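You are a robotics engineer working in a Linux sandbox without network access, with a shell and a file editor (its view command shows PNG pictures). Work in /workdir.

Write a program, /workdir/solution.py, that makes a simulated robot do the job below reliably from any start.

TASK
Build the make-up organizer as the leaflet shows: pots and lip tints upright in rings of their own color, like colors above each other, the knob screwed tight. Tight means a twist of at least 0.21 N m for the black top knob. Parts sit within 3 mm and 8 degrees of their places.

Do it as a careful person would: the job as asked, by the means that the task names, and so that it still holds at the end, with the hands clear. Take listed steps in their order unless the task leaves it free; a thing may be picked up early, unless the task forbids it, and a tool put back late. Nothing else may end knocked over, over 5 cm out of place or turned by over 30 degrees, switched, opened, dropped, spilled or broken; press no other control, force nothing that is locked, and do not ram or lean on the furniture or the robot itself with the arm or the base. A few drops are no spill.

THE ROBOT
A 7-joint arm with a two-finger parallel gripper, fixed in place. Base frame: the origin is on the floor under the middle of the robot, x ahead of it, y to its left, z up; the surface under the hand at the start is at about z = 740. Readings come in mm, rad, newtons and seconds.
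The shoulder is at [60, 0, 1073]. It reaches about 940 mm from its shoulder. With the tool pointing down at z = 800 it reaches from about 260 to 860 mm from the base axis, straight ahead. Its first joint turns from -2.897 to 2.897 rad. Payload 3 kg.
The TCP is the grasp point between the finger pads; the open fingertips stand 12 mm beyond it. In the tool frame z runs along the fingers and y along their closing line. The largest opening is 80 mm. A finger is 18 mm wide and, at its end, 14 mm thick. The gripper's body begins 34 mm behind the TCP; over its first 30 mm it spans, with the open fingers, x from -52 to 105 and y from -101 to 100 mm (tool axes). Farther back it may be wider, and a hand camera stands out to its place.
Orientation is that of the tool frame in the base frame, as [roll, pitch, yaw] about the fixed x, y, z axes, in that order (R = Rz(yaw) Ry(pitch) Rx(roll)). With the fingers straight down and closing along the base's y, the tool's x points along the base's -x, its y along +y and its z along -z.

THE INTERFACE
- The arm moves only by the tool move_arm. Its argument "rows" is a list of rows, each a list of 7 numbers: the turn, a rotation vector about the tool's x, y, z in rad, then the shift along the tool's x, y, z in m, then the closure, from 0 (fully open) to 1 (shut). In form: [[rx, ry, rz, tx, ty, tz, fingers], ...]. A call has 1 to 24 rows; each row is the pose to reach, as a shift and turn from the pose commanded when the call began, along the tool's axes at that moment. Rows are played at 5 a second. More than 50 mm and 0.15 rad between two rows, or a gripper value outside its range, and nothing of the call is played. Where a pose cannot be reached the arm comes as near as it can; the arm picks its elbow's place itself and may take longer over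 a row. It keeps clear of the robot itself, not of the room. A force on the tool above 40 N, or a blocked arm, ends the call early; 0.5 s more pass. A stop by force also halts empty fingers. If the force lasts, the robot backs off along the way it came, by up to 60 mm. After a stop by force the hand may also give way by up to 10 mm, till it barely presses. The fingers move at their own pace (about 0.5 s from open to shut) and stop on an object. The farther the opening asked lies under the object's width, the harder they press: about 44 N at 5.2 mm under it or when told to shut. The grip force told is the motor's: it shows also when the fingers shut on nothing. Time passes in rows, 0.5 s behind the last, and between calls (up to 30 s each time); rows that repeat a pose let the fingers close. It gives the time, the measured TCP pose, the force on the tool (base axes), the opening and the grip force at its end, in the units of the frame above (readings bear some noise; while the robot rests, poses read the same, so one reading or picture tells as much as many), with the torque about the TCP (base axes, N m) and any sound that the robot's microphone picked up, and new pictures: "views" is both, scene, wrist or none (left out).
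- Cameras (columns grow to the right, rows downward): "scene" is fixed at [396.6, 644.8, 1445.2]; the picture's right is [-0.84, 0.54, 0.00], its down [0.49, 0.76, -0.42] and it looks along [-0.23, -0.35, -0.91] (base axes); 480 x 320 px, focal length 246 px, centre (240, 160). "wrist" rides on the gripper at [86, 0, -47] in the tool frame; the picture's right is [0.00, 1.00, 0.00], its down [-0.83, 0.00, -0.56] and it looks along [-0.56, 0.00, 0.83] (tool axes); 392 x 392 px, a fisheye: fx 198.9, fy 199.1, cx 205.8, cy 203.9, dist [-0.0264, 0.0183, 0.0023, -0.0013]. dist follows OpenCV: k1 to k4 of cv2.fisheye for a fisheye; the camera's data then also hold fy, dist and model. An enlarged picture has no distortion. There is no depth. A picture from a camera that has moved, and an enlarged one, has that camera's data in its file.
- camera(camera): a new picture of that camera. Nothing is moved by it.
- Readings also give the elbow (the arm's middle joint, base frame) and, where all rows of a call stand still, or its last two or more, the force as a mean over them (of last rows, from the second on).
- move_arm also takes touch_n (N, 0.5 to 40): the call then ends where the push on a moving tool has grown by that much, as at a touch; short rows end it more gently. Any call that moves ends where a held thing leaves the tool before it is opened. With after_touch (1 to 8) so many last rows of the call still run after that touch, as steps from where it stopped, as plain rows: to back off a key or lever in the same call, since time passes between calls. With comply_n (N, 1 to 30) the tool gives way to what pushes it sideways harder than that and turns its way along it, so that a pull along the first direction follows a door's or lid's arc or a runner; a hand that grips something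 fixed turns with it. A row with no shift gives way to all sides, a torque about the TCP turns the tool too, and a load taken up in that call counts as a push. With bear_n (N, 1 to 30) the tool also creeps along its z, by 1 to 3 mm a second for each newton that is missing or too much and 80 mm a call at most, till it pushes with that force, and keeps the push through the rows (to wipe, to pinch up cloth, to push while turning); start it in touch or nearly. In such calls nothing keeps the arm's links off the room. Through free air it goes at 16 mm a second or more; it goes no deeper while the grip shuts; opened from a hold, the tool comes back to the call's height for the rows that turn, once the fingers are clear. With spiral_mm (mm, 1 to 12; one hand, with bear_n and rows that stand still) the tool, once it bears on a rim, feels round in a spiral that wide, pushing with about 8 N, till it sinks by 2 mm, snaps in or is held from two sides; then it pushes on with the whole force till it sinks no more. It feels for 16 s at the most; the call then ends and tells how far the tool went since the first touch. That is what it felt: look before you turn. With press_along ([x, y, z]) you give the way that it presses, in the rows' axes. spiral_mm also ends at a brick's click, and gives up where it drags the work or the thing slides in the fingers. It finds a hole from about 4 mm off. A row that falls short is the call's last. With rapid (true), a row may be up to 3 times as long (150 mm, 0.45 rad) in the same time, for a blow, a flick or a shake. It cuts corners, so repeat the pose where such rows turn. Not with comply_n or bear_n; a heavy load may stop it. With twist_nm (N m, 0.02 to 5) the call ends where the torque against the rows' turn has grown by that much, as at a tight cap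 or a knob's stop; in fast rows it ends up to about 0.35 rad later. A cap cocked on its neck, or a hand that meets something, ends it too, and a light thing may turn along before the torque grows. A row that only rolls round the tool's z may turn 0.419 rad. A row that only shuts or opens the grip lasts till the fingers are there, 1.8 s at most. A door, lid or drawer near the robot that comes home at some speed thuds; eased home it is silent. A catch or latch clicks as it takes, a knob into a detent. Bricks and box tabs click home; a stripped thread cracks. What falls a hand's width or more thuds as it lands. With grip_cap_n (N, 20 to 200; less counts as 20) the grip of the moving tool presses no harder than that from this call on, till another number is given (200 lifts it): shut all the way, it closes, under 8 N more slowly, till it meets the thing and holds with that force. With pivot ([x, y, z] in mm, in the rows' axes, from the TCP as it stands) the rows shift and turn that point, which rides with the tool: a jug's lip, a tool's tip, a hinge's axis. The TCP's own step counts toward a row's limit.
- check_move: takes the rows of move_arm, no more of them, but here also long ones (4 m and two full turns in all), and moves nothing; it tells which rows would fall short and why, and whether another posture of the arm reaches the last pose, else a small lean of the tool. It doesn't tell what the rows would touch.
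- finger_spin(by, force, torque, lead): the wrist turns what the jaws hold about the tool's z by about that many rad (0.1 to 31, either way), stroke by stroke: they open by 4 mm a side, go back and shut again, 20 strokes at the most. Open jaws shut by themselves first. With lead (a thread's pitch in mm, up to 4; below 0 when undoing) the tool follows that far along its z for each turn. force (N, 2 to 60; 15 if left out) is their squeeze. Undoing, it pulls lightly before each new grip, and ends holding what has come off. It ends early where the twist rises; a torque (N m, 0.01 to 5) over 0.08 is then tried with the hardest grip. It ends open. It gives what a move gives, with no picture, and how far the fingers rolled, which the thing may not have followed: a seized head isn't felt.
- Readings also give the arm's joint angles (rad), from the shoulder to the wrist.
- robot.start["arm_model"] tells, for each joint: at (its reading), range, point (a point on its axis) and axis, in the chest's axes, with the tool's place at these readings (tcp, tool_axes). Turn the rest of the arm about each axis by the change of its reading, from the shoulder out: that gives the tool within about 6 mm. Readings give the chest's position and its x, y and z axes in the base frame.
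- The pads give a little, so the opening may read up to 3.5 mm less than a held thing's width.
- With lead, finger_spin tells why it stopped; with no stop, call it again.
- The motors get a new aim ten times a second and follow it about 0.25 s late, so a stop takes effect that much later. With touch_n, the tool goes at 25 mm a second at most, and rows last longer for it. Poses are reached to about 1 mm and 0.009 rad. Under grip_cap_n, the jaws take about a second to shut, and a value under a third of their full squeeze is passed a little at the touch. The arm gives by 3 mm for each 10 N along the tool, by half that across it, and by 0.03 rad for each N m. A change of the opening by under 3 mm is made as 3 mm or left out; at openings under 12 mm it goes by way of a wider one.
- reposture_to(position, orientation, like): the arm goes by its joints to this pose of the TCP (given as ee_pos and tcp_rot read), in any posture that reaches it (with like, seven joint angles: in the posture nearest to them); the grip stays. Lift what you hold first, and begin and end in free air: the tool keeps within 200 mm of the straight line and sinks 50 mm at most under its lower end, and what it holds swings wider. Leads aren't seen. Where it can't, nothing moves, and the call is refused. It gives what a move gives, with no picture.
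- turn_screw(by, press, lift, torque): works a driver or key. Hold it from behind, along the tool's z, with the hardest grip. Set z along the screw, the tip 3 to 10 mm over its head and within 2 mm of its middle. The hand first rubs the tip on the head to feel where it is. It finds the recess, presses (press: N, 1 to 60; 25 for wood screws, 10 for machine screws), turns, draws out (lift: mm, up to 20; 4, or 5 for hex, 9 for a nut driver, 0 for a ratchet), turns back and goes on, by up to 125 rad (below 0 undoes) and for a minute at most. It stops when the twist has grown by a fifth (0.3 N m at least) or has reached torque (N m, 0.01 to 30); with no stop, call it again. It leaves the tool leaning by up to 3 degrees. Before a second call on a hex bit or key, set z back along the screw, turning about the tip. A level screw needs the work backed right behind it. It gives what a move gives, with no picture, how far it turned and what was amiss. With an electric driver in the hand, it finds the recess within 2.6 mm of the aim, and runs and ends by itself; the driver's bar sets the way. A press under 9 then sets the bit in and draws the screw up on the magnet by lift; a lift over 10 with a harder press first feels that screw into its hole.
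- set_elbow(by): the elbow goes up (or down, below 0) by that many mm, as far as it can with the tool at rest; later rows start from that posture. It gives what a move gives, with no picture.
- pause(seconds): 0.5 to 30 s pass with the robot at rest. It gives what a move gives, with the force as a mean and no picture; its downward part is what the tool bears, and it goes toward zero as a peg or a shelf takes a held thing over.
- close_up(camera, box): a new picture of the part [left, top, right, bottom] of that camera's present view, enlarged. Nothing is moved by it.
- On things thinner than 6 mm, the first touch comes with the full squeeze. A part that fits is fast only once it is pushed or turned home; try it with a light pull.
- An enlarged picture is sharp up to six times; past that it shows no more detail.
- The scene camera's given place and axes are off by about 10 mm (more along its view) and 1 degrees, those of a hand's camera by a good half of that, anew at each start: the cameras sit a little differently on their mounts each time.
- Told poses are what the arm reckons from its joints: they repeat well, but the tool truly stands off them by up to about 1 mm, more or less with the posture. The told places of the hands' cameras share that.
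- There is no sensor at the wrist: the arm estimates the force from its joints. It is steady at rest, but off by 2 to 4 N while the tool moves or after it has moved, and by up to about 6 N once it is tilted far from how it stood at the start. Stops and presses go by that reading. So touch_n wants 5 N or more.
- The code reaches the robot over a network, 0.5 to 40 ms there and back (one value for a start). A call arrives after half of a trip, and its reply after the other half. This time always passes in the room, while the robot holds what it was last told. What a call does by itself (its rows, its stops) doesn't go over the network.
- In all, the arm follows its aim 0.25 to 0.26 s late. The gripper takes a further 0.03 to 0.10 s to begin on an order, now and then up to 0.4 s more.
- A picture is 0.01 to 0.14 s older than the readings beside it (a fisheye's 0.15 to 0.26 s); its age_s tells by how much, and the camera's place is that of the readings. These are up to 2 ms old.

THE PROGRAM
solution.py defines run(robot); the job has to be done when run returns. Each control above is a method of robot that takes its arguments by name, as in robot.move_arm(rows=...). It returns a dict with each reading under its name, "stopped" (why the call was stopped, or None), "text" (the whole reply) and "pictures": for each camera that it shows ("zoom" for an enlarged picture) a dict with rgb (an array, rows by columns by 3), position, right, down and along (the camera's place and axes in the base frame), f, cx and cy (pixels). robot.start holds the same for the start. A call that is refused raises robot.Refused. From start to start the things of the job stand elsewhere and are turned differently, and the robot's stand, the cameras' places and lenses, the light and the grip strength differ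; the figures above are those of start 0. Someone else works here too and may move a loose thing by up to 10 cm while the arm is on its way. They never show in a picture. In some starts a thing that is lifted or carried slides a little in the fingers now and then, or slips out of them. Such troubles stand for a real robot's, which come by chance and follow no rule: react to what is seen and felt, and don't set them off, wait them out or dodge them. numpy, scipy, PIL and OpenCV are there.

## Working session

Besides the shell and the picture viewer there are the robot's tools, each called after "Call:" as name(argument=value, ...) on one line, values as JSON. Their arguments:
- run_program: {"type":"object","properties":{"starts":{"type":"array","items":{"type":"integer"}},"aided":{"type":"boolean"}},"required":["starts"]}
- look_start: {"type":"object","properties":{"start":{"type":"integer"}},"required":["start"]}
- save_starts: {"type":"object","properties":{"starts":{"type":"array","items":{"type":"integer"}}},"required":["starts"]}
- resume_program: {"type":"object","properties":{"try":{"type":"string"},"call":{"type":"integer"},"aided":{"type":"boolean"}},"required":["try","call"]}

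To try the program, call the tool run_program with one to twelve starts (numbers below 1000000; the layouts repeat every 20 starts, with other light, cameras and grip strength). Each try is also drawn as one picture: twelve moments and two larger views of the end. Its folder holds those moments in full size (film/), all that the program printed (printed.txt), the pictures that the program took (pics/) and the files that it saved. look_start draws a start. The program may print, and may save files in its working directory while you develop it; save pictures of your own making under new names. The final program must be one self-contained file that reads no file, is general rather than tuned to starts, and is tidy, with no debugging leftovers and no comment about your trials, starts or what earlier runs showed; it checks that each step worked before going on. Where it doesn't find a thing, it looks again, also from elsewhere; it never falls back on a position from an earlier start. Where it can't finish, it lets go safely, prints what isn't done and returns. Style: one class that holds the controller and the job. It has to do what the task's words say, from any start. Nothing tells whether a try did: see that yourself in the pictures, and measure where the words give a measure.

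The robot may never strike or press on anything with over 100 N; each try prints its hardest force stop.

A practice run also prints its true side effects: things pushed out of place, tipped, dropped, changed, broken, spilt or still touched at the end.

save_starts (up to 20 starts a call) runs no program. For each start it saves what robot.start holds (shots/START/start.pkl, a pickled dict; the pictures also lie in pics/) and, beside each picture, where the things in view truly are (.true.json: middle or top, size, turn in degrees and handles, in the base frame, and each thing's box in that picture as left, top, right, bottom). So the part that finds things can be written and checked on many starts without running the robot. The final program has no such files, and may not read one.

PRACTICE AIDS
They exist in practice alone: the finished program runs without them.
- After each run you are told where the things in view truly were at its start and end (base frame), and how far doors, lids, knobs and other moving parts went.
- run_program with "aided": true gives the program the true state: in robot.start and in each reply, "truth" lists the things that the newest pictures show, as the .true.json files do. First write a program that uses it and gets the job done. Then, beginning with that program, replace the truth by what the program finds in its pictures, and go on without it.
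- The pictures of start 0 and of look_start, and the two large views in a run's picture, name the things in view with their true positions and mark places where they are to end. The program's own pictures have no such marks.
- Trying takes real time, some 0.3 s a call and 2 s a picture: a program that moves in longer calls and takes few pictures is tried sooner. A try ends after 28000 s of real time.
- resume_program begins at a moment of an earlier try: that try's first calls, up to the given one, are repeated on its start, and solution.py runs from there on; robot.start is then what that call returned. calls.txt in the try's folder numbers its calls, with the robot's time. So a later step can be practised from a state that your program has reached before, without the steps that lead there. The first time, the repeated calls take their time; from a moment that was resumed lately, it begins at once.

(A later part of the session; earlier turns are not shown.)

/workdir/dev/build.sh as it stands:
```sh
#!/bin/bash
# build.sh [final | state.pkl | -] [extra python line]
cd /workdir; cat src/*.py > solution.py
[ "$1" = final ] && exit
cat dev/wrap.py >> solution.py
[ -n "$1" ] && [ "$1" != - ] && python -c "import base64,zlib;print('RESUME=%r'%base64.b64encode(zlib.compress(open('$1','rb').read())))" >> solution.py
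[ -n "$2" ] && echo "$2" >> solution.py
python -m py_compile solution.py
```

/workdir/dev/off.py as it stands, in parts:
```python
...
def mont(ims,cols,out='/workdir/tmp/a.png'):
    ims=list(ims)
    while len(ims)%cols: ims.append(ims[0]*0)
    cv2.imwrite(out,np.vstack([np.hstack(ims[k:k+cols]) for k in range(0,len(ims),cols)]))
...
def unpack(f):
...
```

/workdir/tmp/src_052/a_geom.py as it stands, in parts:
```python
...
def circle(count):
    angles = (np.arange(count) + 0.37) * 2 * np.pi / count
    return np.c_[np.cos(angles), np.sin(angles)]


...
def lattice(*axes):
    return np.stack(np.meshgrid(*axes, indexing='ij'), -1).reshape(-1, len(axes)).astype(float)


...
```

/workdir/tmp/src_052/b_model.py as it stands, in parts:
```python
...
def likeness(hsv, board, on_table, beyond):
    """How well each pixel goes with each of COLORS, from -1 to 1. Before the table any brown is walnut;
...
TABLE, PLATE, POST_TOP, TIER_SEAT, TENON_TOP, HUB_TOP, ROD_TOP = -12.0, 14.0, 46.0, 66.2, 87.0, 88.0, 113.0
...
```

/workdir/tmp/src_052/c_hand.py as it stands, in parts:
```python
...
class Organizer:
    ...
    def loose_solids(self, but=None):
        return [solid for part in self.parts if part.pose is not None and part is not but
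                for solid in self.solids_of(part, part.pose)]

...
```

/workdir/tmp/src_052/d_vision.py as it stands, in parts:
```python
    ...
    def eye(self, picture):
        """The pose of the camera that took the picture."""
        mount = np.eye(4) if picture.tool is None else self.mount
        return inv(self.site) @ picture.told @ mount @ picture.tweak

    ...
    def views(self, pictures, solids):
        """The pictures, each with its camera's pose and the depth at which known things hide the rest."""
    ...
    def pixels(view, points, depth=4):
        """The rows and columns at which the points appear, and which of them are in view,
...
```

Call:
run_program(starts=[300,301,302,303,304,305])

```text
start 300: the program ran to its end; ended at 1158 s after 568 calls; force stops 0; side effects: none; picture: runs/053_start300/film.png
truly, at the start (base frame, mm): long side rail middle [297.0, 651.0, 767.0], turned 45.0 degrees; white divider middle [187.0, 541.0, 775.0], turned 45.0 degrees; long side rail middle [322.0, 626.0, 767.0], turned 45.0 degrees; white divider middle [212.0, 516.0, 775.0], turned 45.0 degrees; long side rail middle [346.0, 601.0, 767.0], turned 45.0 degrees; white divider middle [237.0, 491.0, 775.0], turned 45.0 degrees; long side rail middle [371.0, 576.0, 767.0], turned 45.0 degrees; white divider middle [262.0, 467.0, 775.0], turned 45.0 degrees; red blush pot middle [557.0, 105.0, 756.0], turned 75.0 degrees; pink blush pot middle [447.0, 242.0, 768.0], turned -45.0 degrees; orange blush pot middle [646.0, 209.0, 756.0], turned -149.0 degrees; purple blush pot middle [535.0, 278.0, 768.0], turned 11.0 degrees; round upper tier middle [620.0, 352.0, 763.0], turned 45.0 degrees; brass collar middle [518.0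, 518.0, 759.0], turned -127.0 degrees; red lip tint middle [404.0, 199.0, 775.0], turned 6.0 degrees; pink lip tint middle [345.0, 207.0, 749.0], turned -45.0 degrees
truly, at the end (base frame, mm): long side rail middle [482.0, 371.0, 781.0], turned -134.0 degrees; white divider middle [395.0, 458.0, 789.0], turned -45.0 degrees; long side rail middle [369.0, 371.0, 781.0], turned -45.0 degrees; white divider middle [395.0, 398.0, 789.0], turned -135.0 degrees; long side rail middle [481.0, 486.0, 781.0], turned -45.0 degrees; white divider middle [454.0, 399.0, 789.0], turned -45.0 degrees; long side rail middle [367.0, 485.0, 781.0], turned 45.0 degrees; white divider middle [454.0, 458.0, 789.0], turned 45.0 degrees; red blush pot middle [425.0, 369.0, 782.0], turned 121.0 degrees; pink blush pot middle [483.0, 428.0, 782.0], turned -44.0 degrees; orange blush pot middle [424.0, 488.0, 782.0], turned 5.0 degrees; purple blush pot middle [366.0, 427.0, 782.0], turned -34.0 degrees; round upper tier middle [424.0, 428.0, 829.0], turned -45.0 degrees; brass collar middle [424.0, 428.0, 847.0], turned -140.0 degrees; red lip tint middle [424.0, 382.0, 857.0], turned 7.0 degrees; pink lip tint middle [470.0, 428.0, 857.0], turned 94.0 degrees
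Trying again: the pink pot slipped out of the fingers.
The organizer is built.

start 301: the program ran to its end; ended at 1030 s after 480 calls; force stops 0; side effects: none; picture: runs/053_start301/film.png
truly, at the start (base frame, mm): long side rail middle [226.0, 651.0, 767.0], turned 45.0 degrees; white divider middle [117.0, 541.0, 775.0], turned 45.0 degrees; long side rail middle [251.0, 626.0, 767.0], turned 45.0 degrees; white divider middle [141.0, 516.0, 775.0], turned 45.0 degrees; long side rail middle [276.0, 601.0, 767.0], turned 45.0 degrees; white divider middle [166.0, 491.0, 775.0], turned 45.0 degrees; long side rail middle [301.0, 576.0, 767.0], turned 45.0 degrees; white divider middle [191.0, 467.0, 775.0], turned 45.0 degrees; red blush pot middle [534.0, 177.0, 756.0], turned -71.0 degrees; pink blush pot middle [226.0, 311.0, 756.0], turned 39.0 degrees; orange blush pot middle [429.0, 161.0, 768.0], turned -171.0 degrees; purple blush pot middle [431.0, 297.0, 768.0], turned -45.0 degrees; round upper tier middle [568.0, 343.0, 763.0], turned -76.0 degrees; brass collar middle [440.0, 560.0, 759.0], turned -24.0 degrees; red lip tint middle [95.0, 431.0, 775.0], turned -59.0 degrees; pink lip tint middle [314.0, 219.0, 775.0], turned 105.0 degrees
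truly, at the end (base frame, mm): long side rail middle [415.0, 370.0, 781.0], turned -135.0 degrees; white divider middle [328.0, 458.0, 789.0], turned 135.0 degrees; long side rail middle [300.0, 370.0, 781.0], turned -45.0 degrees; white divider middle [328.0, 398.0, 789.0], turned -135.0 degrees; long side rail middle [415.0, 485.0, 781.0], turned -45.0 degrees; white divider middle [388.0, 398.0, 789.0], turned -45.0 degrees; long side rail middle [301.0, 486.0, 781.0], turned 45.0 degrees; white divider middle [388.0, 459.0, 789.0], turned 45.0 degrees; red blush pot middle [357.0, 369.0, 782.0], turned -162.0 degrees; pink blush pot middle [417.0, 428.0, 782.0], turned 8.0 degrees; orange blush pot middle [358.0, 488.0, 782.0], turned -81.0 degrees; purple blush pot middle [298.0, 428.0, 782.0], turned -135.0 degrees; round upper tier middle [357.0, 428.0, 829.0], turned -45.0 degrees; brass collar middle [357.0, 429.0, 847.0], turned -26.0 degrees; red lip tint middle [358.0, 383.0, 857.0], turned -74.0 degrees; pink lip tint middle [402.0, 429.0, 857.0], turned 96.0 degrees
The organizer is built.

start 302: the program ran to its end; ended at 1167 s after 551 calls; force stops 0; side effects: none; picture: runs/053_start302/film.png
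truly, at the start (base frame, mm): long side rail middle [262.0, 686.0, 767.0], turned 45.0 degrees; white divider middle [152.0, 576.0, 775.0], turned 45.0 degrees; long side rail middle [286.0, 661.0, 767.0], turned 45.0 degrees; white divider middle [177.0, 552.0, 775.0], turned 45.0 degrees; long side rail middle [311.0, 636.0, 767.0], turned 45.0 degrees; white divider middle [202.0, 527.0, 775.0], turned 45.0 degrees; long side rail middle [336.0, 612.0, 767.0], turned 45.0 degrees; white divider middle [226.0, 502.0, 775.0], turned 45.0 degrees; red blush pot middle [523.0, 276.0, 768.0], turned -45.0 degrees; pink blush pot middle [338.0, 259.0, 756.0], turned -29.0 degrees; orange blush pot middle [471.0, 170.0, 768.0], turned -133.0 degrees; purple blush pot middle [479.0, 320.0, 768.0], turned 161.0 degrees; round upper tier middle [600.0, 397.0, 763.0], turned 28.0 degrees; brass collar middle [424.0, 609.0, 759.0], turned -119.0 degrees; red lip tint middle [237.0, 370.0, 775.0], turned -28.0 degrees; pink lip tint middle [384.0, 220.0, 775.0], turned 43.0 degrees
truly, at the end (base frame, mm): long side rail middle [451.0, 520.0, 781.0], turned 135.0 degrees; white divider middle [363.0, 493.0, 789.0], turned 135.0 degrees; long side rail middle [336.0, 405.0, 781.0], turned 135.0 degrees; white divider middle [362.0, 432.0, 789.0], turned 45.0 degrees; long side rail middle [450.0, 405.0, 781.0], turned 45.0 degrees; white divider middle [423.0, 433.0, 789.0], turned -45.0 degrees; long side rail middle [336.0, 521.0, 781.0], turned 45.0 degrees; white divider middle [424.0, 494.0, 789.0], turned 45.0 degrees; red blush pot middle [393.0, 404.0, 782.0], turned -135.0 degrees; pink blush pot middle [452.0, 463.0, 782.0], turned 136.0 degrees; orange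 blush pot middle [393.0, 523.0, 782.0], turned -89.0 degrees; purple blush pot middle [333.0, 463.0, 782.0], turned -138.0 degrees; round upper tier middle [393.0, 463.0, 829.0], turned -45.0 degrees; brass collar middle [392.0, 463.0, 847.0], turned -115.0 degrees; red lip tint middle [392.0, 417.0, 857.0], turned -28.0 degrees; pink lip tint middle [438.0, 463.0, 857.0], turned 9.0 degrees
Trying again: the walnut rail slipped out of the fingers.
The organizer is built.

start 303: the program ran to its end; ended at 1706 s after 829 calls; force stops 0; side effects: none; picture: runs/053_start303/film.png
truly, at the start (base frame, mm): long side rail middle [262.0, 545.0, 767.0], turned 45.0 degrees; white divider middle [152.0, 435.0, 775.0], turned 45.0 degrees; long side rail middle [286.0, 520.0, 767.0], turned 45.0 degrees; white divider middle [177.0, 410.0, 775.0], turned 45.0 degrees; long side rail middle [311.0, 495.0, 767.0], turned 45.0 degrees; white divider middle [201.0, 385.0, 775.0], turned 45.0 degrees; long side rail middle [336.0, 470.0, 767.0], turned 45.0 degrees; white divider middle [226.0, 361.0, 775.0], turned 45.0 degrees; red blush pot middle [434.0, 1.0, 760.0], turned -37.0 degrees; pink blush pot middle [448.0, 126.0, 768.0], turned -62.0 degrees; orange blush pot middle [594.0, 67.0, 756.0], turned -155.0 degrees; purple blush pot middle [467.0, 191.0, 768.0], turned -45.0 degrees; round upper tier middle [608.0, 231.0, 763.0], turned -59.0 degrees; brass collar middle [509.0, 451.0, 750.0], turned -47.0 degrees; red lip tint middle [134.0, 325.0, 775.0], turned -18.0 degrees; pink lip tint middle [310.0, 135.0, 749.0], turned -53.0 degrees
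truly, at the end (base frame, mm): long side rail middle [335.0, 264.0, 781.0], turned -45.0 degrees; white divider middle [362.0, 353.0, 789.0], turned 135.0 degrees; long side rail middle [449.0, 264.0, 781.0], turned 45.0 degrees; white divider middle [362.0, 292.0, 789.0], turned -135.0 degrees; long side rail middle [449.0, 378.0, 781.0], turned 135.0 degrees; white divider middle [422.0, 352.0, 789.0], turned 45.0 degrees; long side rail middle [335.0, 379.0, 781.0], turned 45.0 degrees; white divider middle [422.0, 292.0, 789.0], turned -45.0 degrees; red blush pot middle [392.0, 262.0, 782.0], turned 172.0 degrees; pink blush pot middle [451.0, 321.0, 782.0], turned -48.0 degrees; orange blush pot middle [391.0, 381.0, 782.0], turned -140.0 degrees; purple blush pot middle [332.0, 322.0, 782.0], turned 150.0 degrees; round upper tier middle [392.0, 321.0, 829.0], turned -48.0 degrees; brass collar middle [393.0, 321.0, 847.0], turned 98.0 degrees; red lip tint middle [390.0, 276.0, 857.0], turned -33.0 degrees; pink lip tint middle [438.0, 319.0, 857.0], turned 179.0 degrees
Trying again: the walnut rail slipped out of the fingers.
Trying again: the walnut rail slipped out of the fingers.
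Trying again: the brass collar is not where it was.
The organizer is built.

start 304: the program ran to its end; ended at 3378 s after 1939 calls; force stops 0; side effects: none; picture: runs/053_start304/film.png
truly, at the start (base frame, mm): long side rail middle [720.0, 150.0, 767.0], turned 0.0 degrees; white divider middle [565.0, 150.0, 775.0], turned 0.0 degrees; long side rail middle [720.0, 115.0, 767.0], turned 0.0 degrees; white divider middle [565.0, 115.0, 775.0], turned 0.0 degrees; long side rail middle [720.0, 80.0, 767.0], turned 0.0 degrees; white divider middle [565.0, 80.0, 775.0], turned 0.0 degrees; long side rail middle [720.0, 45.0, 767.0], turned 0.0 degrees; white divider middle [565.0, 45.0, 775.0], turned 0.0 degrees; red blush pot middle [679.0, -408.0, 756.0], turned 32.0 degrees; pink blush pot middle [480.0, -260.0, 756.0], turned -91.0 degrees; orange blush pot middle [522.0, -414.0, 756.0], turned -11.0 degrees; purple blush pot middle [615.0, -245.0, 768.0], turned -90.0 degrees; round upper tier middle [737.0, -290.0, 763.0], turned 0.0 degrees; brass collar middle [808.0, -78.0, 759.0], turned -4.0 degrees; red lip tint middle [530.0, -229.0, 787.0], turned 56.0 degrees; pink lip tint middle [526.0, -290.0, 787.0], turned 123.0 degrees
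truly, at the end (base frame, mm): long side rail middle [736.0, -100.0, 781.0], turned 90.0 degrees; white divider middle [699.0, -100.0, 789.0], turned -180.0 degrees; long side rail middle [574.0, -101.0, 781.0], turned 90.0 degrees; white divider middle [655.0, -57.0, 789.0], turned -90.0 degrees; long side rail middle [655.0, -182.0, 781.0], turned 0.0 degrees; white divider middle [656.0, -143.0, 789.0], turned 90.0 degrees; long side rail middle [655.0, -19.0, 781.0], turned 0.0 degrees; white divider middle [612.0, -101.0, 789.0], turned 0.0 degrees; red blush pot middle [613.0, -142.0, 782.0], turned 17.0 degrees; pink blush pot middle [698.0, -143.0, 782.0], turned 28.0 degrees; orange blush pot middle [698.0, -58.0, 782.0], turned -12.0 degrees; purple blush pot middle [613.0, -58.0, 782.0], turned 180.0 degrees; round upper tier middle [655.0, -101.0, 829.0], turned -90.0 degrees; brass collar middle [808.0, -78.0, 759.0], turned -4.0 degrees; red lip tint middle [530.0, -229.0, 787.0], turned 56.0 degrees; pink lip tint middle [526.0, -290.0, 787.0], turned 123.0 degrees
Trying again: the brass collar cannot be gripped.
Trying again: the brass collar cannot be gripped.
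Trying again: the brass collar cannot be gripped.
Trying again: the brass collar cannot be gripped.
Trying again: the brass collar cannot be gripped.
Trying again: the brass collar cannot be gripped.
Trying again: the brass collar cannot be gripped.
Trying again: the brass collar cannot be gripped.
Trying again: the brass collar cannot be gripped.
Trying again: the brass collar cannot be gripped.
Trying again: the brass collar cannot be gripped.
Trying again: the brass collar cannot be gripped.
Trying again: the brass collar cannot be gripped.
Trying again: the brass collar cannot be gripped.
Trying again: the brass collar cannot be gripped.
Trying again: the brass collar cannot be gripped.
Trying again: the brass collar cannot be gripped.
Trying again: the brass collar cannot be gripped.
Trying again: the brass collar cannot be gripped.
Trying again: the brass collar cannot be gripped.
Trying again: the brass collar cannot be gripped.
Trying again: the brass collar cannot be gripped.
Trying again: the brass collar cannot be gripped.
Trying again: the brass collar cannot be gripped.
Trying again: the brass collar cannot be gripped.
Trying again: the brass collar cannot be gripped.
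Trying again: the brass collar cannot be gripped.
Trying again: the brass collar cannot be gripped.
Trying again: the brass collar cannot be gripped.
Trying again: the brass collar cannot be gripped.
Trying again: the brass collar cannot be gripped.
Trying again: the brass collar cannot be gripped.
Trying again: the brass collar cannot be gripped.
Trying again: the brass collar cannot be gripped.
Trying again: the brass collar cannot be gripped.
Trying again: the brass collar cannot be gripped.
Trying again: the brass collar cannot be gripped.
Trying again: the brass collar cannot be gripped.
Trying again: the brass collar cannot be gripped.
Trying again: the brass collar cannot be gripped.
Trying again: the brass collar cannot be gripped.
Trying again: the brass collar cannot be gripped.
Trying again: the brass collar cannot be gripped.
Trying again: the brass collar cannot be gripped.
Stopping: the brass collar would not go in.
Not done: brass collar, black knob, red tint, purple tint, pink tint, orange tint.

start 305: the program ran to its end; ended at 1359 s after 630 calls; force stops 0; side effects: none; picture: runs/053_start305/film.png
truly, at the start (base frame, mm): long side rail middle [297.0, 651.0, 767.0], turned 45.0 degrees; white divider middle [187.0, 541.0, 775.0], turned 45.0 degrees; long side rail middle [322.0, 626.0, 767.0], turned 45.0 degrees; white divider middle [212.0, 516.0, 775.0], turned 45.0 degrees; long side rail middle [346.0, 601.0, 767.0], turned 45.0 degrees; white divider middle [237.0, 491.0, 775.0], turned 45.0 degrees; long side rail middle [371.0, 576.0, 767.0], turned 45.0 degrees; white divider middle [262.0, 467.0, 775.0], turned 45.0 degrees; red blush pot middle [580.0, 156.0, 756.0], turned 178.0 degrees; pink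 blush pot middle [369.0, 231.0, 756.0], turned -146.0 degrees; orange blush pot middle [535.0, 209.0, 768.0], turned -121.0 degrees; purple blush pot middle [502.0, 297.0, 768.0], turned -45.0 degrees; round upper tier middle [644.0, 346.0, 763.0], turned -62.0 degrees; brass collar middle [501.0, 593.0, 750.0], turned -48.0 degrees; red lip tint middle [445.0, 206.0, 787.0], turned 131.0 degrees; pink lip tint middle [385.0, 279.0, 787.0], turned -45.0 degrees
truly, at the end (base frame, mm): long side rail middle [370.0, 370.0, 781.0], turned -45.0 degrees; white divider middle [397.0, 459.0, 789.0], turned 135.0 degrees; long side rail middle [484.0, 370.0, 781.0], turned 45.0 degrees; white divider middle [457.0, 398.0, 789.0], turned -45.0 degrees; long side rail middle [485.0, 485.0, 781.0], turned -45.0 degrees; white divider middle [396.0, 398.0, 789.0], turned 45.0 degrees; long side rail middle [370.0, 486.0, 781.0], turned 45.0 degrees; white divider middle [458.0, 459.0, 789.0], turned 45.0 degrees; pink blush pot middle [487.0, 428.0, 782.0], turned -10.0 degrees; orange blush pot middle [427.0, 489.0, 782.0], turned -61.0 degrees; purple blush pot middle [367.0, 428.0, 782.0], turned 135.0 degrees; round upper tier middle [427.0, 429.0, 829.0], turned -45.0 degrees; brass collar middle [428.0, 427.0, 847.0], turned 83.0 degrees; red lip tint middle [427.0, 384.0, 857.0], turned 149.0 degrees; pink lip tint middle [472.0, 430.0, 857.0], turned -46.0 degrees; orange lip tint middle [427.0, 474.0, 857.0], turned 138.0 degrees
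The organizer is built.
```

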